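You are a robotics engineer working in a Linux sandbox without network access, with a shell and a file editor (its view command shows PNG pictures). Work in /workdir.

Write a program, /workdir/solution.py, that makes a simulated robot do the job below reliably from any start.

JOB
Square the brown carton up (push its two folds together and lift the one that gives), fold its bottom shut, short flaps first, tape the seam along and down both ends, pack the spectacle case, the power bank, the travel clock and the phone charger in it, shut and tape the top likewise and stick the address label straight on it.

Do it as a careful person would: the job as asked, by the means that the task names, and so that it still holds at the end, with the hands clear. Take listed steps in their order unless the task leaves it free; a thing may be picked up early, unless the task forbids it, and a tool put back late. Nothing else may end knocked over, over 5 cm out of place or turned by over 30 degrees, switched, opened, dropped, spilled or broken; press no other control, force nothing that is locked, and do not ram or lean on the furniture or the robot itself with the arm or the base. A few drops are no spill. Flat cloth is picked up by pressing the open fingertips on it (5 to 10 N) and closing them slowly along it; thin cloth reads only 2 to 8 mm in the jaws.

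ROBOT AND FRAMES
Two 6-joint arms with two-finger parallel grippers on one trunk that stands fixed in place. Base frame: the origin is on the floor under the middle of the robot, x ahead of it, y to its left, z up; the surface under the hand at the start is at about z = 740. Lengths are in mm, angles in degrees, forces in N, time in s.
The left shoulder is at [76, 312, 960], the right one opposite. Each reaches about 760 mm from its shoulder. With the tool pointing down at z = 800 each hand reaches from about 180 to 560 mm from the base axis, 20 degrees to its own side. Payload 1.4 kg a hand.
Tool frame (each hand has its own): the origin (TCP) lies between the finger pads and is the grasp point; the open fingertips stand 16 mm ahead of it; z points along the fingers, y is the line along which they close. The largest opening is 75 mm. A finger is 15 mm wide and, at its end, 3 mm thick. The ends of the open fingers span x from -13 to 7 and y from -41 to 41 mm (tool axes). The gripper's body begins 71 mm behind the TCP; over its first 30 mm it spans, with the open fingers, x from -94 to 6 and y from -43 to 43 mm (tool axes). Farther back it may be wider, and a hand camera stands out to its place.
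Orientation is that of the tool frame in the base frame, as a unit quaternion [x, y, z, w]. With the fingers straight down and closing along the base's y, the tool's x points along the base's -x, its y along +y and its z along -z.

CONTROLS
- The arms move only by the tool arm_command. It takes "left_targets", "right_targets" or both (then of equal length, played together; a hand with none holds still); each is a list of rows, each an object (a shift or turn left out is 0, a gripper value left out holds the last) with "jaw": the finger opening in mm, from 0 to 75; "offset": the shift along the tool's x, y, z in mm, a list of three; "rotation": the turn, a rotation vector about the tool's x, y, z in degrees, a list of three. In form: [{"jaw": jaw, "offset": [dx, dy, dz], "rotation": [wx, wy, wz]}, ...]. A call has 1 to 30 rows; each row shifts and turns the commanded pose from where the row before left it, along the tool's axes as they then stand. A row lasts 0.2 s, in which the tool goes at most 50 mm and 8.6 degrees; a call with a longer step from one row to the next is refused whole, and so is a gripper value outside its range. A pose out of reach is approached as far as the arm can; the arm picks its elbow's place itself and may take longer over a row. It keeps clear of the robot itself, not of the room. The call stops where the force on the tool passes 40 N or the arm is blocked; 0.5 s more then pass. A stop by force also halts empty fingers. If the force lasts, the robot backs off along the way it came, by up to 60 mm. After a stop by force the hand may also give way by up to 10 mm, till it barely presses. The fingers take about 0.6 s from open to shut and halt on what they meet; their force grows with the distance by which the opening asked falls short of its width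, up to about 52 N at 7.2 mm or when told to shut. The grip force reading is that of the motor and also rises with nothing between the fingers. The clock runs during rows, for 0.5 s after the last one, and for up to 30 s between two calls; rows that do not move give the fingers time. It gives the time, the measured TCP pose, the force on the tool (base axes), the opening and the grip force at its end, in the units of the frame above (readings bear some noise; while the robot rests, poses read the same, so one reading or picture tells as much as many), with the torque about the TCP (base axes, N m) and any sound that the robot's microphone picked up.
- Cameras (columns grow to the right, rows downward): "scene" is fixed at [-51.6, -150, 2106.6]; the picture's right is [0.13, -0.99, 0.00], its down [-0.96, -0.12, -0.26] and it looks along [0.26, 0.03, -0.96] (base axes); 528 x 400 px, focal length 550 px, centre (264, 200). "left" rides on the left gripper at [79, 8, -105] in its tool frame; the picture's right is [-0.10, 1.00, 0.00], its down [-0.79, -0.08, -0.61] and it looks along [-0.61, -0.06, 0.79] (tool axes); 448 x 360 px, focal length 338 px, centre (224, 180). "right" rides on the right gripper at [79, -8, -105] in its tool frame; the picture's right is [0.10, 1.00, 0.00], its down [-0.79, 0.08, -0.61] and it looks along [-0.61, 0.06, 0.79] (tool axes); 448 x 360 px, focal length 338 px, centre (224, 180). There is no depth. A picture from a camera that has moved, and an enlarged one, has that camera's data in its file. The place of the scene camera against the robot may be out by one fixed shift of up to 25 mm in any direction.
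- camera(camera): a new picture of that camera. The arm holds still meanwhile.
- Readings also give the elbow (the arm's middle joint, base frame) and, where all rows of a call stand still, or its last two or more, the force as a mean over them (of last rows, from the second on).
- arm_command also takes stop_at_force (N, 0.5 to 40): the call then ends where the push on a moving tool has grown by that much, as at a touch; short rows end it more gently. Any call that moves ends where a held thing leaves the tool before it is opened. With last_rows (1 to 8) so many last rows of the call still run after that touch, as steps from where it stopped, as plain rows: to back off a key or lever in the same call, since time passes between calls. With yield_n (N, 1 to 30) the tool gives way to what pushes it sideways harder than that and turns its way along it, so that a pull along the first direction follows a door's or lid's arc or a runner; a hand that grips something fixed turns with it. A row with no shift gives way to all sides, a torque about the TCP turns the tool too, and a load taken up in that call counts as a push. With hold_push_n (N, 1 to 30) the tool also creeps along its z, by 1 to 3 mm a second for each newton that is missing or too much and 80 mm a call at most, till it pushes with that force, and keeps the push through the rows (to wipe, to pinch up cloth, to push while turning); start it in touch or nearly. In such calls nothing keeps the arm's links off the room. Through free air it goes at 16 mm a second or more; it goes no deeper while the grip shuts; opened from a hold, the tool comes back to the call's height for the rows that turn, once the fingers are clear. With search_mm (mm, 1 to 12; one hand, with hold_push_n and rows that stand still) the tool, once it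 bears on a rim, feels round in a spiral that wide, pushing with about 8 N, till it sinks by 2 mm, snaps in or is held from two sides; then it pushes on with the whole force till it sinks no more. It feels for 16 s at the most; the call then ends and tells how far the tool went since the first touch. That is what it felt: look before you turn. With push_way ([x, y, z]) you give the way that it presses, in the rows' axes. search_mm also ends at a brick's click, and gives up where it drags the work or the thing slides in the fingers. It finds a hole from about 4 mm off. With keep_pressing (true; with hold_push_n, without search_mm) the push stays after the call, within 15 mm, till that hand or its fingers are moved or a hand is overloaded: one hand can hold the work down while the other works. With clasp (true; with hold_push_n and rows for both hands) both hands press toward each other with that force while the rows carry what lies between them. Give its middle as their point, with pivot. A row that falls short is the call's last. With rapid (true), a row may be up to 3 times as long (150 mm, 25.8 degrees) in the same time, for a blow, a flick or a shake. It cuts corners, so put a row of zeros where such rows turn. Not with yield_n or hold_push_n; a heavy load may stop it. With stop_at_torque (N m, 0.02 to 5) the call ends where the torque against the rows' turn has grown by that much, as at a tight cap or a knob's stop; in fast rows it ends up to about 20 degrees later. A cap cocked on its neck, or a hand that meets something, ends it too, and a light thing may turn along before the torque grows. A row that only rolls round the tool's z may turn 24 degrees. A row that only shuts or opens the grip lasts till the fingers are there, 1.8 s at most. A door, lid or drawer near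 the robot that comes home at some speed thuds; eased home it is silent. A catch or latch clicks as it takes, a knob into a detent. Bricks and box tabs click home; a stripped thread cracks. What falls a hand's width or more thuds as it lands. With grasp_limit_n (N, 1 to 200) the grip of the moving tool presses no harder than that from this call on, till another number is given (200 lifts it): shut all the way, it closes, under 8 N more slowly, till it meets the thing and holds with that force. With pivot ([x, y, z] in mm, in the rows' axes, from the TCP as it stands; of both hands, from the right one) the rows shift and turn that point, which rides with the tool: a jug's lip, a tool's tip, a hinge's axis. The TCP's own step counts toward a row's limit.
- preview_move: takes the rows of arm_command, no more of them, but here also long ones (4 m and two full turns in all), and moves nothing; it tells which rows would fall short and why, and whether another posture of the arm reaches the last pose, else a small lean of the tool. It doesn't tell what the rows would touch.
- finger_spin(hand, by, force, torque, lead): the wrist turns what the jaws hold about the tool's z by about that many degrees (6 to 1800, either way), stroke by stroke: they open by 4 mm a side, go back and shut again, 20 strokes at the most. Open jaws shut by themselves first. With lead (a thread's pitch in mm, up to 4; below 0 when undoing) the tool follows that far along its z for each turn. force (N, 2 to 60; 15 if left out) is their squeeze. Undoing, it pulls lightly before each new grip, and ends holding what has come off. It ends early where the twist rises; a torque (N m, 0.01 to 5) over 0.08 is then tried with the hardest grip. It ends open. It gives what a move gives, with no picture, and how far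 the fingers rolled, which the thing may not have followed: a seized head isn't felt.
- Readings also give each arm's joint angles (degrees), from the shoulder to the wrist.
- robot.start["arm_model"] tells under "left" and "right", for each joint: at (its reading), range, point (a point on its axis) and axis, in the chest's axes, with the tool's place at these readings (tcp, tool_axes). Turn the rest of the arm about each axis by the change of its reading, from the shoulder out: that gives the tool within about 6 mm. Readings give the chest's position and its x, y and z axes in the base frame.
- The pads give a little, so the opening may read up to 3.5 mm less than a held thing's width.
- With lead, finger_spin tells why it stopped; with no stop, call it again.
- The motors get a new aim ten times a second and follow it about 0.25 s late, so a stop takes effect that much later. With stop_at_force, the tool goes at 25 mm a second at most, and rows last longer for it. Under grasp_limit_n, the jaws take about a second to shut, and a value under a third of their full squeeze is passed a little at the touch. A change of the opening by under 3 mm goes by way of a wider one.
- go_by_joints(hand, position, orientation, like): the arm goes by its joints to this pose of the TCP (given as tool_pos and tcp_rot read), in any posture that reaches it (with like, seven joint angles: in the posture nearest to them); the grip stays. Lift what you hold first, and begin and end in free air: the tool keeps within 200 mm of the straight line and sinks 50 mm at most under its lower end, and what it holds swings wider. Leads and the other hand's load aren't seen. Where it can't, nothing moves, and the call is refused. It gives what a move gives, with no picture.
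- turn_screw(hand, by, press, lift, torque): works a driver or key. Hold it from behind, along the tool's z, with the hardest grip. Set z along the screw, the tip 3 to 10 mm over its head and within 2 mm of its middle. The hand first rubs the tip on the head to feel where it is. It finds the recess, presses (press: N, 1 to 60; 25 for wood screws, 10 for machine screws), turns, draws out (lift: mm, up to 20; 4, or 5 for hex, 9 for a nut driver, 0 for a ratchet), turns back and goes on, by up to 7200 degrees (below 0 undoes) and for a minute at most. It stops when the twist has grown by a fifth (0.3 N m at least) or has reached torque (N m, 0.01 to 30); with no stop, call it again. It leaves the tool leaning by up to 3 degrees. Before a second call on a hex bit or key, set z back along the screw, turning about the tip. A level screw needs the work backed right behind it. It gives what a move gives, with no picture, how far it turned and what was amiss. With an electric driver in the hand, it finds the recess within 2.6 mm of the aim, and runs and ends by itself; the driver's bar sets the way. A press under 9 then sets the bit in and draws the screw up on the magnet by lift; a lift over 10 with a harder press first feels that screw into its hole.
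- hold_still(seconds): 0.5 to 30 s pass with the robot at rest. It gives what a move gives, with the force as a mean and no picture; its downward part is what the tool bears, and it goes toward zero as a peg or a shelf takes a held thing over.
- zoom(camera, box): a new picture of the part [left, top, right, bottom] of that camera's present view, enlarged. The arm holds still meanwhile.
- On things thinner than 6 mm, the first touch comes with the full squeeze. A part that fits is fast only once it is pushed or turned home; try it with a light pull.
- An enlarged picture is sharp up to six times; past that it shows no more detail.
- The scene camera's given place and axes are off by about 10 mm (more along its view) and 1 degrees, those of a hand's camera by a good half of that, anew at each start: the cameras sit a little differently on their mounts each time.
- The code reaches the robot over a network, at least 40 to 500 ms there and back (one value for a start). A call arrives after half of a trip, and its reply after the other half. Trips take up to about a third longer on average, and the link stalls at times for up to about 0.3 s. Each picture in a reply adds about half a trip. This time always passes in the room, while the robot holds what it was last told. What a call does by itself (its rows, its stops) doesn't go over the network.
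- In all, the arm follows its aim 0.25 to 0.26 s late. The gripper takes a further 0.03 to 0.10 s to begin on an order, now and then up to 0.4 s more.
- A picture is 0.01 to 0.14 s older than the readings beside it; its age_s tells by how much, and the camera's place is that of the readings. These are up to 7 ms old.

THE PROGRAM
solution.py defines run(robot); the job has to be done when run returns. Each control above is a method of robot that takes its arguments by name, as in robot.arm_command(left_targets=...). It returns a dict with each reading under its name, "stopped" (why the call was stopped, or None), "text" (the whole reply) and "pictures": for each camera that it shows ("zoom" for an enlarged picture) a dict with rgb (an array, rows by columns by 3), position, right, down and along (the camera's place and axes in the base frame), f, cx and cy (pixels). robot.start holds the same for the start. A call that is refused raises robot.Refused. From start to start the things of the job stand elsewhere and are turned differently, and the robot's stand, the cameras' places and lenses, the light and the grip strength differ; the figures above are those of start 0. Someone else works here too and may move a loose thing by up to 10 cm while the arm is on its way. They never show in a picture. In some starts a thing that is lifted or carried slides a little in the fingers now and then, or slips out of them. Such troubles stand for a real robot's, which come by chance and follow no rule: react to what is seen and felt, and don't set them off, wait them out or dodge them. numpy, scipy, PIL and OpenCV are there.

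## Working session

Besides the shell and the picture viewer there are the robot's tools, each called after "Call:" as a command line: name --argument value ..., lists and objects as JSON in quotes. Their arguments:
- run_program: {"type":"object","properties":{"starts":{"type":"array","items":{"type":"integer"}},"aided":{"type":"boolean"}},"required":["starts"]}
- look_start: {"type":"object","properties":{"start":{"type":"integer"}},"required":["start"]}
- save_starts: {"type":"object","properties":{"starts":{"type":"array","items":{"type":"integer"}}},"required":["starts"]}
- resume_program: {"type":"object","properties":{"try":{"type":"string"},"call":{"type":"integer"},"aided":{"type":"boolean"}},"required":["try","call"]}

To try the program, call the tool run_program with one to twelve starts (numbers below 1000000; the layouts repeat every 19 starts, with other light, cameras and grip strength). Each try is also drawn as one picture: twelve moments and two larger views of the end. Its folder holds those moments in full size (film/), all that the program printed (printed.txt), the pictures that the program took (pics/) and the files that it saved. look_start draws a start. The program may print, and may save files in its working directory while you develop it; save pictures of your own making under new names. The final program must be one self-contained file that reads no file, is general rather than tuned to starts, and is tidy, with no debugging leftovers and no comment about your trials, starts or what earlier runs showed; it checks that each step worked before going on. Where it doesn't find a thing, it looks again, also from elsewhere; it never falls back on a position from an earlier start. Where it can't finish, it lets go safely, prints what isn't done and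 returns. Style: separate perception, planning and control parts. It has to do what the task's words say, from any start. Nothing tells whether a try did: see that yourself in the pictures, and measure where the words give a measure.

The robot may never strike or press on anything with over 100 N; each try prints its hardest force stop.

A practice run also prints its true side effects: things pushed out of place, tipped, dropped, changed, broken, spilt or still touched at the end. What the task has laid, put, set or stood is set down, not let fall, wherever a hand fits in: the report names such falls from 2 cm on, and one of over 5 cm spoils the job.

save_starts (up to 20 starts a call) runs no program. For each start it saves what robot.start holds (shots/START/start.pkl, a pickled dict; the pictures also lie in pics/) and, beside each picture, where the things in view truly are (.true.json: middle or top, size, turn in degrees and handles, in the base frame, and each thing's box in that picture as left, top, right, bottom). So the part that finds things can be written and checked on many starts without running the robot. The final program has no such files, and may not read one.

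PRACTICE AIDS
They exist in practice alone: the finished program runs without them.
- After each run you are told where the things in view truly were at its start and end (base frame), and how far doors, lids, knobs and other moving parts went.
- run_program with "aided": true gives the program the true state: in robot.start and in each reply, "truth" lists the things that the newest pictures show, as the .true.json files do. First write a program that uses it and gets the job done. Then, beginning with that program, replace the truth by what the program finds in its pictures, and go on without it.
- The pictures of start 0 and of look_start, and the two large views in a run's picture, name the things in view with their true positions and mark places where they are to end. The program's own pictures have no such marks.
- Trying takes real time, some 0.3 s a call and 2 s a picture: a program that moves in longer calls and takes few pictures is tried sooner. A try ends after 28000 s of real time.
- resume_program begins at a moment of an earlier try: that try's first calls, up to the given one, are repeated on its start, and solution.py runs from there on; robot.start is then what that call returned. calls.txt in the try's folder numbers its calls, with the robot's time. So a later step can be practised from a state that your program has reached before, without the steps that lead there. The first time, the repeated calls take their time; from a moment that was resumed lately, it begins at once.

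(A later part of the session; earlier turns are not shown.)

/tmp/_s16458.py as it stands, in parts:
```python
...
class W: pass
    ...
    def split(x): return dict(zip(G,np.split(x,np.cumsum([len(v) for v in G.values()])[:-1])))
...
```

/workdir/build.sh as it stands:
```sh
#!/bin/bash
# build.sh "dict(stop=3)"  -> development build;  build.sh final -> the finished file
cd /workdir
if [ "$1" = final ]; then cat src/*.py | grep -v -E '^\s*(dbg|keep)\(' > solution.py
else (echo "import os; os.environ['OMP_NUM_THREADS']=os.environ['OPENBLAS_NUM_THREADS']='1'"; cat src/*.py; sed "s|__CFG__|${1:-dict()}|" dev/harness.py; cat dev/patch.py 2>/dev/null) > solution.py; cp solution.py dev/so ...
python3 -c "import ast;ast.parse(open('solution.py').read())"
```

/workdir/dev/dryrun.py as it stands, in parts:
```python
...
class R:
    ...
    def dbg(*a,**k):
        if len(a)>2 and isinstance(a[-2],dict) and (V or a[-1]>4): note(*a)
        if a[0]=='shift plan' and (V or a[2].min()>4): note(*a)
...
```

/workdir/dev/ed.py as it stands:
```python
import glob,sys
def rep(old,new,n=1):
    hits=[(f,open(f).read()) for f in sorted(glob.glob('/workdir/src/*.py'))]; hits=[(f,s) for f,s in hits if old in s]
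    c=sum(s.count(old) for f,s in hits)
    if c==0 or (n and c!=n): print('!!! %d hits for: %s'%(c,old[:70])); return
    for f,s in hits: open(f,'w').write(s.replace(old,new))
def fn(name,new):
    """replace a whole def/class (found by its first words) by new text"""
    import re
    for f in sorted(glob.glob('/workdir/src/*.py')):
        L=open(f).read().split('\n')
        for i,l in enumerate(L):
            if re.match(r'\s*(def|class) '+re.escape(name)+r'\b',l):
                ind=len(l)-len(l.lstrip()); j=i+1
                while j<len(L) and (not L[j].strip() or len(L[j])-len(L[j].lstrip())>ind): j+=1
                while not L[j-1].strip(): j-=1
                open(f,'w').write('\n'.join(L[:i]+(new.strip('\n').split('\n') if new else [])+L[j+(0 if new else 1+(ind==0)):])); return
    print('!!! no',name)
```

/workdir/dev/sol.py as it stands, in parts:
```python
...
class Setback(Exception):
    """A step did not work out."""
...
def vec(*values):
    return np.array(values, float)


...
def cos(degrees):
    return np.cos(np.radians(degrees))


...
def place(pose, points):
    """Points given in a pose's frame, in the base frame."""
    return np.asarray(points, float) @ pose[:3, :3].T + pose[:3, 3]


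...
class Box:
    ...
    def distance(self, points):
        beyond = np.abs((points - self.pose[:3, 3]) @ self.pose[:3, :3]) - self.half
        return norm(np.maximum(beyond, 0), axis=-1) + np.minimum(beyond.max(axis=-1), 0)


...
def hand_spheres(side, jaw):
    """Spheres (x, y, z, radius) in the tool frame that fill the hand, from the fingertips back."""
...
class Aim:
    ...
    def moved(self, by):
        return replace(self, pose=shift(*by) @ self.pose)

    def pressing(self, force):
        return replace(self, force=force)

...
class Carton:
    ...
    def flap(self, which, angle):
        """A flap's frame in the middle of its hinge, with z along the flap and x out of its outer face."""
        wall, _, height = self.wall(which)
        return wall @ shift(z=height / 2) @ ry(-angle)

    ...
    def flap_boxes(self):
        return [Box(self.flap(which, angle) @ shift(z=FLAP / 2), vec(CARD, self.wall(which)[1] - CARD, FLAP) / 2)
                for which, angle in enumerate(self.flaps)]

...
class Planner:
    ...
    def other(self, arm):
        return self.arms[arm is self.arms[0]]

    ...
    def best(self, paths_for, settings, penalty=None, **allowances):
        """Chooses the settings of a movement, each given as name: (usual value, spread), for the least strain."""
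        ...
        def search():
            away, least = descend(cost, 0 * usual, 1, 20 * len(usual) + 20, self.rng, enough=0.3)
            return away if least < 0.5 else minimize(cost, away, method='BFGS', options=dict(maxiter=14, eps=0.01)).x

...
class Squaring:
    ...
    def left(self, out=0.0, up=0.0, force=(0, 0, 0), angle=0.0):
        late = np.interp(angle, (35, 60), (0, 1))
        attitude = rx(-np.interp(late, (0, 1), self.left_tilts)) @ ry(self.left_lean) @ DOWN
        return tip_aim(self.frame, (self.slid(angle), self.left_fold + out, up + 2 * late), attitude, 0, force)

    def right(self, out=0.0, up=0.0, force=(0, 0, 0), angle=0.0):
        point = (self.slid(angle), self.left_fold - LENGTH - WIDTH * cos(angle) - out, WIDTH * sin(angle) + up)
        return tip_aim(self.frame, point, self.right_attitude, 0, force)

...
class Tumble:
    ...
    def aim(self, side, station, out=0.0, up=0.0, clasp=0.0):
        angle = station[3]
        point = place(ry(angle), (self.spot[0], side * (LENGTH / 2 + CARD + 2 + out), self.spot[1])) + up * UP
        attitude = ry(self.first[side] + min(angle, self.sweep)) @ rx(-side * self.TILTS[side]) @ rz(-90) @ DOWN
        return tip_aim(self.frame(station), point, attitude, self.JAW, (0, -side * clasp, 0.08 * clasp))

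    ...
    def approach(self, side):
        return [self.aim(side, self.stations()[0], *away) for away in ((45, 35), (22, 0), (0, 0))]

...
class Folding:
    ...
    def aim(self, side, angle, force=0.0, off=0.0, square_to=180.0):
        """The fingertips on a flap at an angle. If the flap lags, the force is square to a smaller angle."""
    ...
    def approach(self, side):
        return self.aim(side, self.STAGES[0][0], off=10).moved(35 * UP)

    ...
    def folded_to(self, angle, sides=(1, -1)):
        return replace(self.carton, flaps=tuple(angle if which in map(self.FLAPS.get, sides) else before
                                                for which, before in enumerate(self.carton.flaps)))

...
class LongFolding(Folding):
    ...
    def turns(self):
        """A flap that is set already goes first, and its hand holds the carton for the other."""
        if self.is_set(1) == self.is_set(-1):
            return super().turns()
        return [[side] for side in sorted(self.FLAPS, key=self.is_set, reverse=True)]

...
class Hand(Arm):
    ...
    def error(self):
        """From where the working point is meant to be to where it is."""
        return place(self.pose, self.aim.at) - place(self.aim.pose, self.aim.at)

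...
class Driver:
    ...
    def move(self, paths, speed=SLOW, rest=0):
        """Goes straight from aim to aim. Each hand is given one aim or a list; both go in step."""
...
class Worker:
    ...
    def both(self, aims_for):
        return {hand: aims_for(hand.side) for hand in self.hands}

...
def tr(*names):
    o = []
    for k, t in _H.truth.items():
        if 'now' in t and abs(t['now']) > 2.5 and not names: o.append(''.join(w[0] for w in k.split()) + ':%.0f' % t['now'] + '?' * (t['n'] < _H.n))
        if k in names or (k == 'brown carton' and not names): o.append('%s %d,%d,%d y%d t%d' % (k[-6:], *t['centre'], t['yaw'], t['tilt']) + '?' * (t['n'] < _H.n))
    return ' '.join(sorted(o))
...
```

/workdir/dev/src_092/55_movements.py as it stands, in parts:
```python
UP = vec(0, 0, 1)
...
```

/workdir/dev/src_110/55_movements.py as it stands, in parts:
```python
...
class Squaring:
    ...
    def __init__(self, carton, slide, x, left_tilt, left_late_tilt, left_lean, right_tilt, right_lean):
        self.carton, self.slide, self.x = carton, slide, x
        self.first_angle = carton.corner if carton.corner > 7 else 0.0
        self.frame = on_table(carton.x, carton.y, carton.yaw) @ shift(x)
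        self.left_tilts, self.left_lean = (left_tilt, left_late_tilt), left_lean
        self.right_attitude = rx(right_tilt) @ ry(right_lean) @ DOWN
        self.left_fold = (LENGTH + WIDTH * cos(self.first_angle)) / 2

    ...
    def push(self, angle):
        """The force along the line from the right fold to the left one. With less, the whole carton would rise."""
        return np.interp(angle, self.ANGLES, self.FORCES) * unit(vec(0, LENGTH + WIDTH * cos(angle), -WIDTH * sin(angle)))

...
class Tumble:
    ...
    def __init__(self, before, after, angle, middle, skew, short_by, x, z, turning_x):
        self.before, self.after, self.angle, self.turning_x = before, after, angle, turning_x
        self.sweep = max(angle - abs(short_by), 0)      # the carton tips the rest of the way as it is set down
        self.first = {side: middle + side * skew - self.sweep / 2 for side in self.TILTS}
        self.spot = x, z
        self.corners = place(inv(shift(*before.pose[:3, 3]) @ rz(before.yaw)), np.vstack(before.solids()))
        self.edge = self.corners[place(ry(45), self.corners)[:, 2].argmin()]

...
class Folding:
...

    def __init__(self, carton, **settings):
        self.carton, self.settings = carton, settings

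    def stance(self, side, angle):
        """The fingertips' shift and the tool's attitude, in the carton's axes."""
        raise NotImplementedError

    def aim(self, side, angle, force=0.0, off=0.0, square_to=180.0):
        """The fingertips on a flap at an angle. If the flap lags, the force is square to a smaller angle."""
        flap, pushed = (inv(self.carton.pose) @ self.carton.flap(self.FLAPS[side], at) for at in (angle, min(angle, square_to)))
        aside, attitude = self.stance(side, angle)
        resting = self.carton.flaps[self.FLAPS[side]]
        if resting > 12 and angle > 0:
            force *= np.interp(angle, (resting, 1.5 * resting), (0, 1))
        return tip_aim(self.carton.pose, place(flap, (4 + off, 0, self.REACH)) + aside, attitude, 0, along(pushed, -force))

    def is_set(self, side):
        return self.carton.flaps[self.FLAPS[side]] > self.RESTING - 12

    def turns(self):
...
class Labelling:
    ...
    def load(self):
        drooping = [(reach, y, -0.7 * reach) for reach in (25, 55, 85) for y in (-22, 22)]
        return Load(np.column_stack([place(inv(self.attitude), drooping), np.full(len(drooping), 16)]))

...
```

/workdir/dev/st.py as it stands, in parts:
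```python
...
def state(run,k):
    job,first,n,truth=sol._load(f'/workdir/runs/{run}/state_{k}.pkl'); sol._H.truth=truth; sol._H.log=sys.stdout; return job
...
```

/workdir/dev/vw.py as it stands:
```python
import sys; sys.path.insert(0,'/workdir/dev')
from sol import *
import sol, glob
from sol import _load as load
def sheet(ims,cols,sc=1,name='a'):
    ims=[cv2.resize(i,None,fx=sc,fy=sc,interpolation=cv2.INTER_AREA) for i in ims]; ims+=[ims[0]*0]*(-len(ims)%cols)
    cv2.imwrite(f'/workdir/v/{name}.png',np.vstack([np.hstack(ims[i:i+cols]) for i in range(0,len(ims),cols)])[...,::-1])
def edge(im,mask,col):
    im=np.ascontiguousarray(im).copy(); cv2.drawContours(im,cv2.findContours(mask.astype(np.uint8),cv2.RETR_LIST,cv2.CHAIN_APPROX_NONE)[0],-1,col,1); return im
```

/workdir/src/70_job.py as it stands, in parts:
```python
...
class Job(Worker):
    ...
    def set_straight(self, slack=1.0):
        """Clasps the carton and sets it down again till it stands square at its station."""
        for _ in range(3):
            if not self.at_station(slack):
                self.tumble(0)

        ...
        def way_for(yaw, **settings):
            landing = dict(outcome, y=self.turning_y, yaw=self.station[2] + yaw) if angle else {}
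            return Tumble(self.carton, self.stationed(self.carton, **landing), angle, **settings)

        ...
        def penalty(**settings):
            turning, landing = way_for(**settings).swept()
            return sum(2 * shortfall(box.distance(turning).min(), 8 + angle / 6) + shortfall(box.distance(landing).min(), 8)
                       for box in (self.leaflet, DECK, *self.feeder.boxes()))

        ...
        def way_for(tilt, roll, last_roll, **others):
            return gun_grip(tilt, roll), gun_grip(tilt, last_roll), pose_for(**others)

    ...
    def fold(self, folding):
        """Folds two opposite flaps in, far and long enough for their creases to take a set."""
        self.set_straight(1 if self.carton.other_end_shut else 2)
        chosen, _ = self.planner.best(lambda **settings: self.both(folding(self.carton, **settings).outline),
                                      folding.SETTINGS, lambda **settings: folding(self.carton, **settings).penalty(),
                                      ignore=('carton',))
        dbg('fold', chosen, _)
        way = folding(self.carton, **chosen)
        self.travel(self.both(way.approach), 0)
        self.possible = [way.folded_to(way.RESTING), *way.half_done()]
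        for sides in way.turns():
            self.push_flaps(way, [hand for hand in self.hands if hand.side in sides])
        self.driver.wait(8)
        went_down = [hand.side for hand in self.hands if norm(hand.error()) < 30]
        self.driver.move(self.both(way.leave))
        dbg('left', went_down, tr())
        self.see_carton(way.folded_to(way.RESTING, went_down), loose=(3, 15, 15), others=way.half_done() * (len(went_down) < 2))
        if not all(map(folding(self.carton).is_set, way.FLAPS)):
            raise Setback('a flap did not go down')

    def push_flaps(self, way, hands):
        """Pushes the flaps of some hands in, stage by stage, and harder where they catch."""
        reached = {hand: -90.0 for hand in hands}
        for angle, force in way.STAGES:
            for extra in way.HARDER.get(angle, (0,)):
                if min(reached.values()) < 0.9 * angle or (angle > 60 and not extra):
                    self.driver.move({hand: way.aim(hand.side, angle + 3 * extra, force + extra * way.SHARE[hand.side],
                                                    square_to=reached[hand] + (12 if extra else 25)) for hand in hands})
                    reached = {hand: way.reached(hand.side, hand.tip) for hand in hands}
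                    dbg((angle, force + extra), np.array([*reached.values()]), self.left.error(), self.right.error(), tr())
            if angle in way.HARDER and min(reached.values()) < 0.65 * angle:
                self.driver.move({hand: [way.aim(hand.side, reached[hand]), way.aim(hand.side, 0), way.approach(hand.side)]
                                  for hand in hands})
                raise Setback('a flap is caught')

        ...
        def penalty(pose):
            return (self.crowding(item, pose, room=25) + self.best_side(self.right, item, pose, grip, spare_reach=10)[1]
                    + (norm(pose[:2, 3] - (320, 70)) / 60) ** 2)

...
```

```bash
cd /workdir && cat > dev/foldstat.py <<'EOF'
import re,glob,sys
for f in sorted(sum([glob.glob(f'runs/{p}_*/log.txt') for p in sys.argv[1:]],[])):
    L=open(f).read().split('\n'); seen=set(); step=0
    for i,l in enumerate(L):
        m=re.match(r'# \d+ STEP (\d+)',l)
        if m: step=int(m[1])
        m=re.match(r'# (\d+) fold \{y=(\S+) .*first_tilt=(\S+) last_tilt=(\S+) first_lean=(\S+) last_lean=([-\d.]+)',l)
        if m and step not in seen and step==7:
            seen.add(step); o=[]
            for k in L[i:i+30]:
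                n=re.match(r'# \d+ \((0|12|26|36), (0|4|7|8)\) \[ *(\S+) +(\S+) *\].*carton (\d+),\S+ y(-?\d+)',k)
                if n:
                    b=re.search(r'bbf:(\d+)',k); o.append('%s/%s x%s y%s'%(n[4].split('.')[0],b[1] if b else 0,n[5],n[6]))
            print(f[5:-8].replace('start',''),m[2],m[3],m[5],m[6],'|',' | '.join(o))
EOF
python3 dev/foldstat.py 107 108 110; dev/py <<'EOF'
S=sol
job=state('110_start112',7)
way=S.LongFolding(job.carton,y=7.2,left_tilt=44.1,left_lean=-19.0,first_tilt=55.0,last_tilt=43.1,first_lean=14.2,last_lean=14.6)
for ang in (0,12,26,50):
    sp=S.hand_spheres(-1,0); c=S.place(way.aim(-1,ang).pose,sp[:,:3])
    g=np.min([b.distance(c)-sp[:,3] for b in way.folded_to(ang).flap_boxes()],0)
    print(ang,g[-6:],S.place(S.inv(job.carton.flap(1,ang)),c[-1]))
EOF
```

```text
107_35 12.4 60.2 11.8 11.2 | -8/0 x326 y-90 | 12/12 x326 y-94 | 19/18 x325 y-94 | 32/31 x325 y-94
107_36 9.4 56.1 13.3 13.6 | -20/0 x334 y-89 | 9/10 x332 y-92 | 16/18 x331 y-92 | 26/28 x331 y-92
107_38 13.2 60.8 9.8 10.2 | -8/0 x323 y-89 | 12/13 x323 y-91 | 24/24 x323 y-91 | 41/41 x323 y-91
107_39 11.3 58.8 12.4 12.6 | -8/0 x332 y-90 | 11/11 x333 y-96 | 15/15 x333 y-96 | 19/18 x332 y-96
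107_42 15.9 65.5 9.5 10.0 | -7/0 x337 y-89 | 13/13 x336 y-94 | 20/20 x336 y-94 | 36/36 x336 y-94
107_43 11.6 59.2 12.0 12.4 | -8/0 x340 y-89 | 10/11 x340 y-92 | 23/24 x340 y-92 | 37/39 x340 y-92
107_44 14.2 62.3 10.4 9.5 | -10/0 x338 y-90 | 12/15 x339 y-95 | 18/21 x339 y-95 | 31/35 x339 y-95
107_45 11.6 59.3 12.1 12.5 | -9/0 x324 y-89 | 12/13 x324 y-92 | 17/17 x324 y-92 | 30/29 x322 y-92
107_47 11.1 57.8 12.6 12.1 | -8/0 x324 y-89 | 8/11 x324 y-93 | 18/21 x324 y-93 | 34/39 x324 y-93
107_49 7.3 55.8 14.0 12.0 | -8/0 x314 y-91 | 8/11 x314 y-93 | 17/21 x314 y-93 | 34/39 x314 y-93
107_50 12.3 60.1 11.6 12.3 | -11/0 x340 y-88 | 10/11 x339 y-94 | 17/18 x339 y-94 | 27/30 x339 y-94
107_51 21.1 66.8 8.0 8.5 | -9/0 x327 y-90 | 10/14 x330 y-96 | 18/21 x330 y-96 | 33/38 x330 y-96
108_57 12.4 60.7 11.0 11.1 | -7/0 x326 y-90 | 14/13 x323 y-92 | 23/22 x323 y-92 | 39/40 x323 y-92
108_59 11.1 58.3 12.8 12.2 | -8/0 x326 y-89 | 9/11 x324 y-92 | 21/23 x324 y-92 | 38/40 x324 y-92
108_60 13.4 61.3 10.3 10.9 | -8/0 x336 y-89 | 11/13 x335 y-94 | 17/18 x335 y-94 | 32/34 x335 y-94
108_64 11.9 58.7 11.4 10.3 | -9/0 x324 y-89 | 8/11 x324 y-94 | 14/17 x324 y-94 | 26/30 x324 y-94
108_66 10.9 57.0 13.2 12.0 | -9/0 x321 y-89 | 10/12 x320 y-92 | 13/16 x320 y-92 | 26/30 x320 y-92
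108_67 4.4 52.9 14.8 11.9 | -7/0 x319 y-91 | 10/9 x318 y-95 | 17/15 x317 y-95 | 26/25 x316 y-95
108_69 11.8 58.9 11.0 11.0 | -8/0 x340 y-88 | 10/11 x340 y-93 | 18/19 x340 y-93 | 30/32 x340 y-93
108_71 11.3 58.4 12.4 12.0 | -10/0 x318 y-89 | 6/11 x319 y-92 | 19/24 x319 y-92 | 33/39 x319 y-92
108_72 11.9 57.7 11.7 11.5 | -9/0 x313 y-88 | 8/11 x314 y-93 | 14/16 x313 y-93 | 26/29 x313 y-93
108_75 11.6 59.1 12.2 12.4 | -8/0 x318 y-89 | 9/11 x319 y-93 | 19/21 x319 y-93 | 34/37 x319 y-93
110_108 15.5 64.6 8.7 9.2 | -8/0 x330 y-90 | 14/14 x332 y-95 | 18/16 x332 y-96 | 28/27 x331 y-96
110_112 7.2 55.0 14.2 14.6 | -26/0 x335 y-89 | 6/9 x335 y-93 | 12/14 x332 y-93 | 16/14 x329 y-93
110_113 11.1 58.4 12.8 12.3 | -6/0 x317 y-91 | 10/11 x317 y-94 | 17/18 x317 y-94 | 30/33 x317 y-94
110_114 13.3 61.2 11.8 10.6 | -10/0 x329 y-89 | 11/13 x327 y-92 | 23/24 x327 y-92 | 40/41 x327 y-92
110_115 15.3 61.4 10.1 9.9 | -9/0 x332 y-88 | 10/13 x334 y-93 | 16/19 x334 y-93 | 32/36 x334 y-93
110_116 11.4 58.8 12.2 12.4 | -10/0 x327 y-88 | 9/11 x325 y-92 | 20/22 x325 y-92 | 34/37 x325 y-92
110_117 11.1 57.8 12.7 11.9 | -7/0 x330 y-90 | 10/12 x331 y-94 | 16/18 x331 y-94 | 30/33 x331 y-94
110_118 17.5 66.8 10.1 10.7 | -8/0 x339 y-89 | 12/13 x339 y-93 | 22/21 x339 y-93 | 35/36 x339 y-93
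110_126 10.7 58.0 12.8 12.1 | -8/0 x342 y-90 | 9/12 x341 y-94 | 15/19 x341 y-94 | 28/32 x340 y-94
110_127 19.7 66.2 8.1 9.0 | -10/0 x329 y-89 | 13/14 x330 y-95 | 20/20 x330 y-95 | 36/38 x330 y-95
110_129 11.5 57.5 11.7 11.7 | -8/0 x317 y-89 | 10/12 x318 y-92 | 16/18 x317 y-92 | 29/33 x317 y-92
110_136 11.6 58.7 11.8 12.0 | -6/0 x335 y-90 | 9/10 x336 y-95 | 15/16 x336 y-95 | 26/28 x335 y-95
0 [54.5 71.5 85.1 43.6 18.5 12.8] [  21.3 -141.8   60.1]
12 [54.5 71.6 85.3 43.5 17.9 10.3] [  15.8 -141.8   57.7]
26 [61.5 79.4 94.  52.1 26.7 12.1] [  20.7 -141.3   59.2]
50 [ 74.6  94.  110.5  68.   43.3  17.3] [  31.4 -139.8   56.2]
```

```bash
cd /workdir; sed -n 230,246p src/55_movements.py; grep -n "def flap\b" -A14 src/30_things.py; for f in runs/10[5-8]_*/log.txt runs/110_*/log.txt; do awk -v f=$f '/STEP/{s=$4} /SETBACK/ && (s==7||s==16||s==6||s==15){print f,s,$2,$4,$5,$6,$7,$8,$9}' $f; done; grep -H flap runs/109_*/printed.txt
```

```text
    def half_done(self):
        return [replace(self.carton, flaps=(*pair, *self.carton.flaps[2:]))
                for pair in ((self.RESTING, 18), (18, self.RESTING), (18, 18))]


def holding_down(carton, tilt):
    """The left hand's way down onto the half shut long flaps, near the left end of the seam."""
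    return [tip_aim(carton.top, (0, 85, height), rx(-tilt) @ rz(-90) @ DOWN, jaw, -force * UP)
            for height, jaw, force in ((85, 72, 0), (38, 72, 0), (22, 60, 7), (8, 44, 13), (1, 36, 18))]


def gun_grip(tilt, roll=0.0, turned=False):
    """The tool's pose in the gun's frame for a grip on the handle. Turned, the fingers' narrow side faces the roll."""
    x, z = (-195, Gun.MIDDLE - 7) if turned else (-208 - 0.6 * max(tilt, 0), Gun.MIDDLE - 2)
    return shift(x, 30.8, z + 0.2 * abs(roll)) @ rz(2.2 + 180 * turned) @ rx(roll) @ ry(tilt) @ DOWN

146:    def flap(self, which, angle):
147-        """A flap's frame in the middle of its hinge, with z along the flap and x out of its outer face."""
148-        wall, _, height = self.wall(which)
149-        return wall @ shift(z=height / 2) @ ry(-angle)
150-
151-    def wall_boxes(self):
152-        """The walls, with the flaps of the other end while these stand open."""
153-        below = CARD if self.other_end_shut else FLAP
154-        return [Box(wall @ shift(z=-below / 2), vec(CARD, length + CARD, height + below) / 2)
155-                for wall, length, height in map(self.wall, range(4))]
156-
157-    def flap_boxes(self):
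158-        return [Box(self.flap(which, angle) @ shift(z=FLAP / 2), vec(CARD, self.wall(which)[1] - CARD, FLAP) / 2)
159-                for which, angle in enumerate(self.flaps)]
160-
runs/108_start67/log.txt 7 247 a flap did not go down
runs/108_start75/log.txt 16 548 a flap did not go down
runs/110_start112/log.txt 7 251 a flap did not go down
runs/110_start112/log.txt 7 300 a flap did not go down
runs/110_start112/log.txt 7 342 a flap did not go down
runs/110_start112/log.txt 7 383 a flap did not go down
runs/110_start112/log.txt 7 424 a flap did not go down
runs/110_start112/log.txt 7 474 the carton is not as it
```

```bash
cd /workdir && dev/seg 108 67 226 290 230 | grep '^#' | sed -E 's/  +/ /g; s/\[ /[/g; s/ [lr]bf:9[0-9]//g' | grep -vE 'span|turned|down [0-9]|tumble' | head -40; dev/seg 108 75 525 580 260 | grep '^#' | sed -E 's/  +/ /g; s/\[ /[/g; s/ [lrbf]bf:9[0-9]\??//g' | grep -vE 'span|turned|down [0-9]|tumble' | head -40
```

```text
# 226 DONE 6 clock 498.2 real 670.7 cpu 109.4
# 226 STEP 7 folding the long bottom flaps
# 226 fold {y=4.4 left_tilt=41.9 left_lean=-18.0 first_tilt=52.9 last_tilt=41.9 first_lean=14.8 last_lean=11.9} 0.9 pen0.0
# 229 (-18, 0) [-18.3 -25.7] [0.8 3. -2.7] [0.5 0. 0.4] bw:92 c319,-118,866 y-91 t90 lw:88 rw:88
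# 230 (0, 0) [-2.1 -7.6] [-1.9 0.4 -0.5] [-0.4 -1.9 -2.6] bw:92 c319,-118,866 y-91 t90 lw:88 rw:88
# 231 (12, 4) [12. 10.4] [-0.2 2.6 -1.6] [2.1 -3. -4.3] bbf:9 c318,-117,866 y-95 t90 fbf:10
# 232 (26, 7) [23.9 17.5] [-2.3 1.7 -1.5] [8.6 -2.5 -2.5] bbf:15 c317,-117,866 y-95 t90 fbf:22
# 233 (36, 8) [38.4 26.5] [1.4 2.1 -3. ] [9.3 -2.4 -0.4] bbf:25 c316,-117,866 y-95 t90 fbf:40
# 234 (36, 9.3) [47.9 33.2] [5.5 3.6 -6.5] [6.9 -1.6 -0.6] bbf:30 c315,-117,866 y-95 t90 fbf:50
# 235 (50, 8) [55. 45.9] [2.6 2.5 -5.8] [4.3 -0.7 -0.7] bbf:45 c315,-117,866 y-95 t90 fbf:59
# 236 (68, 7.6) [71. 55.1] [-2.7 2.3 -6.7] [16.7 -0.5 0.5] bbf:52 btf:-3 c313,-117,866 y-95 t90 fbf:76 ftf:4
# 237 (68, 9.6) [83.8 59.3] [-7.8 3. -13.3] [18.4 -1.2 2.2] bbf:51 btf:-4 c307,-116,866 y-95 t90 fbf:90 ftf:8
# 238 (68, 11.6) [82.6 61.2] [-9.5 1.9 -7.1] [25.8 -0.9 2.8] bbf:46 btf:-4 c307,-116,866 y-95 t90 fbf:91 ftf:8
# 239 (84, 7.5) [83.8 59.6] [-9.8 2.8 -4.5] [29.2 -1.1 5.9] bbf:38 btf:-4 c308,-116,866 y-95 t90 fbf:91 ftf:7
# 240 (91, 8.5) [83.3 66.2] [-9.2 2.2 2.4] [37.3 -1.4 5.2] bbf:30 btf:-3 c308,-116,866 y-95 t90 fbf:91 ftf:7
# 242 left [1] bbf:25 c293,-118,866 y-96 t90 fbf:53
# 247 carton 0.90 367,-124/-5.5 c90.7 f[54 24 88 88] err [-2.7 0.1 0. ] | bbf:25 c293,-118,866 y-96 t90 fbf:53
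# 247 SETBACK a flap did not go down | <lambda>:2695 fold:2421
# 252 carton 0.90 367,-124/-5.3 c90.6 f[54 24 88 88] err [-2.8 0.2 0. ] | bbf:25 c293,-118,866 y-96 t90 fbf:53
# 264 carton 0.90 394,-122/1.3 c90.3 f[54 24 88 88] err [-2.6 -0.4 0. ] | bbf:25 c320,-124,866 y-89 t90 fbf:53
# 264 fold {y=6.9 left_tilt=42.0 left_lean=-18.0 first_tilt=54.5 last_tilt=42.0 first_lean=14.1 last_lean=12.0} 2.0 G2l0s-14=16 pen0.0
# 266 (-18, 0) [-17.6] [1.1 0.8 -1.6] [0.7 -2.4 -0.5] bbf:25 c320,-124,866 y-89 t90 fbf:53
# 267 (0, 0) [-1.1] [-1. 1. 0.] [0.9 -2.3 -0. ] bbf:25 c320,-124,866 y-89 t90 fbf:53
# 268 (12, 4) [13.] [-0. 2.8 -4.2] [0.9 -2.3 -0. ] bbf:25 c320,-124,866 y-89 t90 fbf:53
# 269 (26, 7) [28.4] [1.2 0.7 -3.3] [0.9 -2.3 -0. ] bbf:25 c320,-124,866 y-89 t90 fbf:53
# 270 (36, 8) [37.4] [-0.1 2.2 -3.5] [1.3 -3.1 -0.8] bbf:25 c320,-124,866 y-89 t90 fbf:53
# 271 (50, 8) [50.5] [-0.1 2.6 -2.5] [1.3 -3.1 -0.8] bbf:25 c320,-124,866 y-89 t90 fbf:53
# 272 (68, 7.6) [69.6] [0.2 5.2 -4.2] [1.3 -3.1 -0.8] bbf:25 c322,-121,866 y-89 t90 fbf:72
# 273 (84, 7.5) [84.3] [0.1 4. -3.9] [1.3 -3.1 -0.8] bbf:25 c324,-121,866 y-89 t90 fbf:90
# 274 (91, 8.5) [85.] [-0. 3.6 1.8] [1.3 -3.1 -0.8] bbf:25 c324,-121,866 y-89 t90 fbf:90
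# 275 (-18, 0) [-27.8] [-0. 3.6 1.8] [1.2 -2.6 -2.7] bbf:25 btf:3 c324,-121,866 y-89 t90 fbf:90
# 276 (0, 0) [-9.1] [0.9 3.8 2.1] [1. -1.6 -2.2] bbf:25 btf:3 c324,-121,866 y-89 t90 fbf:90
# 277 (12, 4) [11.5] [0.9 3.8 2.1] [0.6 0.9 -0.8] bbf:25 btf:3 c324,-121,866 y-89 t90 fbf:90
# 278 (26, 7) [22.7] [0.9 3.8 2.1] [3.3 1.6 -1. ] bbf:28 btf:3 c324,-121,866 y-89 t90 fbf:90
# 279 (36, 8) [48.2] [-0. 3.5 2.7] [-14.8 -0.1 -3.2] bbf:53 c323,-121,866 y-89 t90 fbf:90
# 280 (68, 7.6) [76.] [-0. 3.5 2.7] [-11.3 -2. -7.7] bbf:81 c323,-121,866 y-89 t90 fbf:90
# 281 (84, 7.5) [85.6] [-0.3 3.9 2.1] [-7.5 -1.7 -4.6] bbf:90 c323,-121,866 y-89 t90 fbf:90
# 282 (91, 8.5) [86.4] [-0.1 3.6 2.3] [-7.2 -2.1 0.9] bbf:90 c324,-121,866 y-89 t90 fbf:90
# 284 left [1, -1] bbf:53 bw:88 c327,-127,866 y-89 t90 fbf:53 lw:92 rw:92
# 288 carton 0.94 401,-124/0.7 c91.9 f[55 51 88 88] err [-2.9 -0.1 0. ] | bbf:53 bw:88 c327,-127,866 y-89 t90 fbf:53 lw:92 rw:92
# 525 DONE 15 clock 1203.4 real 1594.3 cpu 147.9
# 525 STEP 16 folding the long top flaps
# 525 fold {y=12.7 left_tilt=42.0 left_lean=-18.1 first_tilt=33.1 last_tilt=42.1 first_lean=9.5 last_lean=10.8} 40.4 r3*J4=83 r2s31:leaflet=-2 pen0.0
# 528 (-18, 0) [-18.7 -24.5] [0.3 0.2 -2.3] [-1.4 0.4 -1.2] c476,-121,792 y-88 t90 ltf:84 rtf:84
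# 529 (0, 0) [-0.9 -7. ] [-0.7 -0.8 -1.1] [-0.4 -1.6 1.3] c476,-121,792 y-88 t90 ltf:84 rtf:84
# 530 (12, 4) [10.4 10.4] [-2. 1.5 -3.4] [2.1 -2.8 -3.2] btf:10 c476,-121,792 y-88 t90 ftf:10 ltf:84 rtf:84
# 531 (26, 7) [21.9 17.3] [-4.9 1.6 -2.9] [8.6 -3.2 -1.1] btf:22 c476,-121,792 y-88 t90 ftf:17 ltf:84 rtf:84
# 532 (36, 8) [26. 24.1] [-9.8 -0.1 -0.4] [11.3 -3.4 0.7] btf:26 c476,-121,792 y-88 t90 ftf:24 ltf:84 rtf:84
# 533 (36, 9.3) [37.4 32. ] [-4.4 0.4 -3.3] [8. -2.9 -0.3] btf:38 c476,-121,792 y-88 t90 ftf:32 ltf:86 rtf:85
# 534 (36, 10.6) [51.5 48.9] [1.6 3.5 -9.4] [-2.2 -4.3 -5.9] btf:55 c476,-121,792 y-88 t90 ftf:50 ltf:87 rtf:87
# 535 (68, 7.6) [71. 70.7] [-4.4 2.2 -7.2] [0.8 -4.5 -5.6] btf:76 c476,-121,792 y-88 t90 ftf:72 ltf:89 rtf:89
# 536 (84, 7.5) [84.4 84.6] [-7.7 2. -4.7] [3.2 -5.3 -4.5] btf:90 c476,-121,792 y-88 t90 ftf:88 ltf:90 rtf:90
# 537 (91, 8.5) [84.4 87.5] [-7. 1.5 1.7] [3.6 -4.5 -0.8] btf:90 c476,-121,792 y-88 t90 ftf:90 ltf:90 rtf:90
# 539 left [1, -1] btf:53 c477,-121,792 y-88 t90 ftf:53 ltf:87 rtf:87
# 544 carton 0.77 398,-126/1.9 c90.3 f[55 33 88 88] err [-2.3 -1.6 1.9] | btf:53 c477,-121,792 y-88 t90 ftf:53 ltf:87 rtf:87
# 548 carton 0.76 398,-125/1.9 c90.1 f[55 40 88 88] err [-2.3 -1.7 1.9] | btf:53 c477,-121,792 y-88 t90 ftf:53 ltf:87 rtf:87
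# 548 SETBACK a flap did not go down | <lambda>:2695 fold:2421
# 553 carton 0.77 398,-125/1.8 c90.2 f[55 40 88 88] err [-2.5 -1.2 1.9] | btf:53 c477,-121,792 y-88 t90 ftf:53 ltf:87 rtf:87
# 557 carton 0.76 398,-124/1.8 c90.5 f[55 40 88 88] err [-1.9 -0.4 1.9] | btf:53 c477,-121,792 y-88 t90 ftf:53 ltf:87 rtf:87
# 557 fold {y=12.7 left_tilt=42.0 left_lean=-18.0 first_tilt=33.1 last_tilt=42.0 first_lean=9.4 last_lean=12.0} 40.7 r2s31:leaflet=-2 pen0.0
# 560 (-18, 0) [-20.4] [-0.7 0.4 -3.7] [0.1 1.8 0.4] btf:53 c477,-121,792 y-88 t90 ftf:53 ltf:87 rtf:87
# 561 (0, 0) [-1.] [-0.9 -0.3 -1.1] [0.1 1.8 0.4] btf:53 c477,-121,792 y-88 t90 ftf:53 ltf:87 rtf:87
# 562 (12, 4) [12.9] [0.7 -0.6 -1.4] [0.5 1.9 0.9] btf:53 c477,-121,792 y-88 t90 ftf:53 ltf:87 rtf:87
# 563 (26, 7) [27.3] [0.6 -0.6 -2.4] [0.5 1.9 0.9] btf:53 c477,-121,792 y-88 t90 ftf:53 ltf:87 rtf:87
# 564 (36, 8) [36.] [0.8 -1.8 -0.2] [0.5 1.9 0.9] btf:53 c477,-121,792 y-88 t90 ftf:53 ltf:87 rtf:87
# 565 (50, 8) [50.1] [0.5 -0.4 -1.6] [0.5 1.9 0.9] btf:53 c477,-121,792 y-88 t90 ftf:53 ltf:87 rtf:87
# 566 (68, 7.6) [68.5] [-0.9 -1. -3.6] [0.5 1.9 0.9] btf:72 c477,-121,792 y-88 t90 ftf:53 ltf:89 rtf:88
# 567 (84, 7.5) [84.] [-3.8 -2.1 -4. ] [0.5 1.9 0.9] btf:90 c477,-121,792 y-88 t90 ftf:53 ltf:90 rtf:90
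# 568 (91, 8.5) [84.3] [-3. -2.4 2.2] [0.5 1.9 0.9] btf:90 c477,-121,792 y-88 t90 ftf:53 ltf:90 rtf:90
# 569 (-18, 0) [-24.5] [-2.3 -1.9 2.2] [-1.6 -0.3 -1.6] btf:90 c477,-121,792 y-88 t90 ftf:53 ltf:90 rtf:90
# 570 (0, 0) [-7.] [-2.5 -2. 2.2] [-0.5 -2. 0.4] btf:90 c477,-121,792 y-88 t90 ftf:53 ltf:90 rtf:90
# 571 (12, 4) [12.6] [-2.9 -1.6 1.6] [-0.7 -0.5 0.2] btf:90 c477,-121,792 y-88 t90 ftf:53 ltf:90 rtf:90
# 572 (26, 7) [25.5] [-2.9 -1.6 1.6] [0.1 -1.9 0. ] btf:90 c477,-121,792 y-88 t90 ftf:53 ltf:90 rtf:90
# 573 (36, 8) [35.9] [-2.7 -1.9 1.8] [-0.6 -2.4 -0.2] btf:90 c477,-121,792 y-88 t90 ftf:53 ltf:90 rtf:90
# 574 (50, 8) [60.1] [-2.7 -1.9 1.8] [-9.7 -6.6 -7. ] btf:90 c477,-121,792 y-88 t90 ftf:62 ltf:90 rtf:90
# 575 (68, 7.6) [79.5] [-2.7 -1.9 1.8] [-8.3 -7.2 -12.2] btf:90 c477,-121,792 y-88 t90 ftf:82 ltf:90 rtf:90
# 576 (84, 7.5) [87.2] [-2.9 -2. 1.9] [-3.5 -6.9 -6.6] btf:90 c477,-121,792 y-88 t90 ftf:90 ltf:90 rtf:90
# 577 (91, 8.5) [88.2] [-2.9 -2. 1.9] [-4.4 -5.6 -1.2] btf:90 c477,-121,792 y-88 t90 ftf:90 ltf:90 rtf:90
# 579 left [1, -1] btf:53 c477,-121,792 y-88 t90 ftf:53 ltf:87 rtf:87
```

```bash
cd /workdir && python3 - <<'EOF'
import sys; sys.path.insert(0,'dev')
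from ed import *
rep("""    def __init__(self, carton, **settings):
        self.carton, self.settings = carton, settings

    def stance(self, side, angle):
        \"\"\"The fingertips' shift""","""    def __init__(self, carton, braced=True, **settings):
        self.carton, self.braced, self.settings = carton, braced, settings

    def stance(self, side, angle):
        \"\"\"The fingertips' shift""")
rep("""    def aim(self, side, angle, force=0.0, off=0.0, square_to=180.0):
        \"\"\"The fingertips on a flap at an angle.""","""    def aim(self, side, angle, force=0.0, off=0.0, square_to=180.0):
        \"\"\"If only the other flap is still up, a hand may brace its wall against the other hand's push.\"\"\"
        if self.braces(side):
            against = force * max(cos(min(angle, square_to)), 0)
            return self.on_flap(side, 0, against, off + 20 * (angle < 0), 0).moved(-(self.REACH + 14) * UP)
        return self.on_flap(side, angle, force, off, square_to)

    def braces(self, side):
        return self.braced and self.is_set(side) and not self.is_set(-side)

    def on_flap(self, side, angle, force, off, square_to):
        \"\"\"The fingertips on a flap at an angle.""")
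rep("""
    def aim(self, side, angle, force=0.0, off=0.0, square_to=180.0):
        \"\"\"If only the other flap is still up, a hand braces its wall against the other hand's push.\"\"\"
        if self.is_set(side) and not self.is_set(-side):
            return super().aim(side, 0, force * max(cos(angle), 0), off + 20 * (angle < 0)).moved(-(self.REACH + 14) * UP)
        return super().aim(side, angle, force, off, square_to)
""","")
EOF
grep -n "def reached" -B1 -A5 src/55_movements.py; python3 - <<'EOF'
import pickle
for s in (0,17,3):
    r=pickle.load(open(f'/workdir/shots/{s}/start.pkl','rb')); m=r['arm_model']['right']
    print([j['range'] for j in (m['joints'] if 'joints' in m else m.values()) if isinstance(j,dict)])
EOF
```

```text
167-
168:    def reached(self, side, tip):
169-        """The angle to which fingertips at some place have folded their flap."""
170-        out, _, up = place(inv(self.carton.flap(self.FLAPS[side], 0)), tip)
171-        return wrap(atan2(4 - out, up) - 90) + 90
172-
173-    def approach(self, side):
[]
[]
[]
```

```bash
cd /workdir && python3 - <<'EOF'
import sys; sys.path.insert(0,'dev')
from ed import *
rep("""        if self.braces(side):
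            against = force * max(cos(min(angle, square_to)), 0)
            return self.on_flap(side, 0, against, off + 20 * (angle < 0), 0).moved(-(self.REACH + 14) * UP)
        return self.on_flap(side, angle, force, off, square_to)

    def braces(self, side):
        return self.braced and self.is_set(side) and not self.is_set(-side)
""","""        pushing = self.on_flap(self.pusher(side), angle, force, off, square_to)
        if self.pusher(side) == side:
            return pushing
        on_wall = self.on_flap(side, 0, 0, off + 20 * (angle < 0), 0).moved(-(self.REACH + 14) * UP)
        return on_wall.pressing(vec(-1, -1, 0) * pushing.force * (min(angle, square_to) < 90))

    def pusher(self, side):
        return -side if self.braced and self.is_set(side) and not self.is_set(-side) else side

    def harder(self, side, angle, force, extra, reached):
        \"\"\"The aim for a stage with an extra force, given the angle that each side has reached.\"\"\"
        return self.aim(side, angle + 3 * extra, force + extra * self.SHARE[self.pusher(side)],
                        square_to=reached[self.pusher(side)] + (12 if extra else 25))
""")
rep("""        \"\"\"A flap that is set already goes first, and its hand holds the carton for the other.\"\"\"
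        if self.is_set(1) == self.is_set(-1):""","""        \"\"\"Unless its hand braces the wall, a flap that is set already goes first, and is held down for the other.\"\"\"
        if self.braced or self.is_set(1) == self.is_set(-1):""")
fn('push_flaps','''    def push_flaps(self, way, hands):
        """Pushes the flaps of some hands in, stage by stage, and harder where they catch."""
        reached = {hand.side: -90.0 for hand in hands}
        for angle, force in way.STAGES:
            for extra in way.HARDER.get(angle, (0,)):
                if min(reached.values()) < 0.9 * angle or (angle > 60 and not extra):
                    self.driver.move({hand: way.harder(hand.side, angle, force, extra, reached) for hand in hands})
                    reached = {hand.side: way.reached(hand.side, hand.tip) for hand in hands}
                    dbg((angle, force + extra), np.array([*reached.values()]), self.left.error(), self.right.error(), tr(), *[self.right.read] * (angle == 0))
            if angle in way.HARDER and min(reached.values()) < 0.65 * angle:
                self.driver.move({hand: [way.aim(hand.side, reached[hand.side]), way.aim(hand.side, 0), way.approach(hand.side)]
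                                  for hand in hands})
                raise Setback('a flap is caught')
''')
rep("""        self.set_straight(1 if self.carton.other_end_shut else 2)
        chosen, _ = self.planner.best(lambda **settings: self.both(folding(self.carton, **settings).outline),
                                      folding.SETTINGS, lambda **settings: folding(self.carton, **settings).penalty(),
                                      ignore=('carton',))
        dbg('fold', chosen, _)
        way = folding(self.carton, **chosen)
""","""        def way_for(**settings):
            return folding(self.carton, braced, **settings)

        self.set_straight(1 if self.carton.other_end_shut else 2)
        braced = folding is ShortFolding or self.failures % 2 != self.carton.other_end_shut
        chosen, _ = self.planner.best(lambda **settings: self.both(way_for(**settings).outline), folding.SETTINGS,
                                      lambda **settings: way_for(**settings).penalty(), ignore=('carton',))
        dbg('fold', chosen, _)
        way = way_for(**chosen)
""")
EOF
./build.sh "dict(stop=8)"; python3 dev/lint.py; STOP=15 SKIP=4,5,6,7,8,9,10 timeout 500 python3 dev/dryrun.py -v 3 2>&1 | tail -30
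```

```text
unused import sys
unused import json
unused import io
unused def zoom_at 2945
unused var side 1402 stance
unused var angle 1402 stance
unused def persistent_id 2850
unused var s 2850 persistent_id
unused def persistent_load 2855
unused var s 2855 persistent_load
unused var s 2881 _see
unused attr k 2860
unused attr spy 2894
leftover 723 dbg('values', best)
leftover 1801 dbg(*leads(tracks, batch, reply))
leftover 1954 dbg('spot', thing.name, round(quality, 2), vs_truth(thing, pose))
leftover 1955 keep('spot', (thing, views[:2], behind, pose))
leftover 1996 dbg('carton', '%.2f' % quality, carton_vs_truth(found))
leftover 1997 keep('carton', (expected, self.carton_views, loose, found))
leftover 2026 dbg('grasp', hand.error())
leftover 2055 dbg('set down', hand.error(), hand.width)
leftover 2094 dbg('push out', *[part for plan in plans for part in plan])
leftover 2122 dbg('shift plan', item.name, np.array([plan[2] for plan in plans]))
long 2198 140
leftover 2198 dbg('SETBACK', setback, '|', *[f'{f.name}:{f.lineno}' for f in traceback.extract_tb(setback.__traceback__)[1:5]], echo=True)
long 2236 151
leftover 2236 dbg('cal', len(matches[0]), '%.2f' % miss, self.leaflet.pose[:3, 3], self.leaflet.half, self.leaflet.pose[:3, 2] * 10, T('carton leaflet'))
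leftover 2258 keep('survey', (views, self.leaflet))
leftover 2259 dbg('table', self.table.outline.min(0), self.table.outline.max(0))
leftover 2285 dbg('station', self.station, self.turning_y, x)
leftover 2324 dbg('squaring', slide, chosen, _)
leftover 2344 dbg('levels', tips().ravel())
leftover 2350 dbg('contact', tips().ravel(), height, too_high)
leftover 2359 dbg(angle, radius, tips().ravel(), tr())
leftover 2374 dbg('over', tips().ravel(), tr())
leftover 2422 dbg('tumble', chosen, cost)
leftover 2429 dbg('span', norm(self.left.tip - self.right.tip), self.left.error(), self.right.error(), tr())
leftover 2435 dbg('turned', norm(self.left.tip - self.right.tip), self.left.error(), self.right.error(), tr())
leftover 2437 dbg('down', norm(self.left.tip - self.right.tip), self.left.error(), self.right.error(), tr())
leftover 2458 dbg('gun shift', chosen, _)
leftover 2505 dbg('fold', chosen, _)
leftover 2514 dbg('left', went_down, tr())
long 2527 158
leftover 2527 dbg((angle, force + extra), np.array([*reached.values()]), self.left.error(), self.right.error(), tr(), *[self.right.read] * (angle == 0))
leftover 2540 dbg('hold', chosen, _)
leftover 2545 dbg('hold', self.left.error(), tr())
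long 2554 160
leftover 2554 dbg('roll', place(inv(self.carton.top), place(self.right.pose, self.right.aim.at)), self.right.error(), ''.join(s[0] for s in self.driver.sounds), tr())
leftover 2584 dbg('taped', '%.2f' % taped_share(self.carton_views, self.carton))
leftover 2590 dbg('taped again', '%.2f' % taped_share(self.carton_views + views, self.carton))
leftover 2607 dbg('edge', right.error())
leftover 2616 dbg('end', right.error(), self.driver.sounds)
leftover 2625 dbg('parted', self.right.error(), self.driver.sounds)
leftover 2639 dbg('taping', chosen, _)
leftover 2658 dbg('packing', item.name, chosen, cost)
leftover 2684 dbg('placed', right.error(), tr(item.name, 'brown carton'))
leftover 2695 dbg('out', tr(item.name, 'brown carton'))
leftover 2702 dbg('seen', '%.2f' % seen_share(self.carton_views, corners, item.colours))
leftover 2721 dbg('label', flip, chosen, cost)
leftover 2737 dbg('taken', tr('address label'))
leftover 2740 dbg('held', '%.2f' % seen_share(views, held, self.feeder.colours))
leftover 2741 keep('label', (views, held))
leftover 2757 dbg('laid', left.error(), tr('address label', 'brown carton'))
leftover 2763 dbg('left', left.error(), tr('address label', 'brown carton'))
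leftover 2771 dbg('press', chosen, _)
leftover 2780 dbg('pressed', tr('address label', 'brown carton'))
long 2787 136
leftover 2787 dbg('label', '%.2f' % quality, pose is not None and (place(inv(self.carton.top), pose[:3, 3]), heading(inv(label.pose) @ pose)))
leftover 2833 import os, pickle, time, sys, traceback, hashlib, json, io
leftover 2837 class _H: n = 0; truth = {}; log = None; last = None; t0 = time.time(); k = 0
long 2838 166
leftover 2845 def dbg(*a, echo=False):
leftover 2849 class _P(pickle.Pickler):
leftover 2854 class _U(pickle.Unpickler):
leftover 2857 with open(f, 'wb') as g: _P(g).dump(o)
leftover 2858 def _load(f): return _U(open(f, 'rb')).load()
leftover 2859 def keep(name, data):
leftover 2860 _H.k += 1; _dump((data, _H.truth), f'k_{_H.n:04d}_{name}.pkl')
long 2861 140
leftover 2862 def T(name): return _H.truth.get(name)
leftover 2863 def tr(*names):
leftover 2865 for k, t in _H.truth.items():
long 2866 148
long 2867 163
leftover 2869 def vs_truth(th, pose):
long 2873 153
leftover 2874 def carton_vs_truth(c):
leftover 2878 return o + ' err %s | %s' % (e, tr())
leftover 2882 for t in r.get('truth') or []: _H.truth[t['name'].replace('brown carton ', '')] = dict(t, n=_H.n)
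leftover 2887 except s.Refused as e: dbg('REFUSED', name, e); raise
long 2889 167
long 2890 325
leftover 2890 if name not in ('camera', 'zoom', 'preview_move'): print(_H.n, name[:3], ' '.join(f"{h[0]}{np.round(r[h+'_tool_pos']).astype(int).tolist()} w{r[h+'_width']:.0f}".replace(', ', ',') for h in ('left', 'right') if h + '_targets' in kw or kw.get('hand') == h), tr(), '!! ' + ex if ex else '', file=_H.log, flush=True)
leftover 2894 _H.log = open('log.txt', 'w'); _H.spy = spy = _Spy(robot); first = 0
long 2897 132
leftover 2897 job, first, _H.n, _H.truth = _load(f); spy._see(robot.start); job.driver._take(robot.start); first = CFG.get('first', first)
leftover 2901 dbg('STEP', k, name)
leftover 2904 dbg(traceback.format_exc()); print('FAIL', k, name, _H.n, repr(e)[:200]); break
long 2906 142
leftover 2906 _dump((job, k + 1, _H.n, _H.truth), f'/workdir/states/{_key(_H.last)}.pkl'); _dump((job, k + 1, _H.n, _H.truth), f'state_{k + 1}.pkl')
long 2907 141
leftover 2907 print(f'{k + 1}@{_H.n}', end=' '); dbg('DONE', k, 'clock', _H.last['clock'], 'real', time.time() - _H.t0, 'cpu', time.process_time())
long 2912 135
long 2915 140
long 2921 139
long 2939 172
leftover 2944 job.driver.wait(0.5); _dump((job, 0, _H.n, _H.truth), f'/workdir/states/{name}.pkl'); print(name, '@', _H.n)
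long 2948 131
long 2949 137
long 2953 166
Traceback (most recent call last):
  File "/workdir/dev/dryrun.py", line 59, in <module>
    for st in [a for a in sys.argv[1:] if a[0]!='-']: dry(int(st))
                                                      ~~~^^^^^^^^^
  File "/workdir/dev/dryrun.py", line 52, in dry
    try: step(); os.environ.get('REC') and job.recover()
         ~~~~^^
  File "/workdir/dev/sol.py", line 2300, in make_room
    self.put_aside(item, zones)
    ~~~~~~~~~~~~~~^^^^^^^^^^^^^
  File "/workdir/dev/sol.py", line 2307, in put_aside
    self.move_item(item, product(range(240, 560, 30), range(40, 400, 30)),
    ~~~~~~~~~~~~~~^^^^^^^^^^^^^^^^^^^^^^^^^^^^^^^^^^^^^^^^^^^^^^^^^^^^^^^^
  File "/workdir/dev/sol.py", line 2143, in move_item
    self.carry(self.left, item, spots, penalty)
    ~~~~~~~~~~^^^^^^^^^^^^^^^^^^^^^^^^^^^^^^^^^
  File "/workdir/dev/sol.py", line 2135, in carry
    self.set_down(hand, item, *self.pick_up(hand, item, lambda: self.plan_shift(hand, item, starts, penalty)))
    ~~~~~~~~~~~~~^^^^^^^^^^^^^^^^^^^^^^^^^^^^^^^^^^^^^^^^^^^^^^^^^^^^^^^^^^^^^^^^^^^^^^^^^^^^^^^^^^^^^^^^^^^^^
  File "/workdir/dev/sol.py", line 2047, in set_down
    pose = max((shift(*by * outward(hand.side, pose[:, 3])) @ pose for by in (0, -6, -12, -24)),
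  File "/workdir/dev/sol.py", line 2047, in <genexpr>
    pose = max((shift(*by * outward(hand.side, pose[:, 3])) @ pose for by in (0, -6, -12, -24)),
                            ~~~~~~~^^^^^^^^^^^^^^^^^^^^^^^
TypeError: outward() missing 1 required positional argument: 'columns'
```

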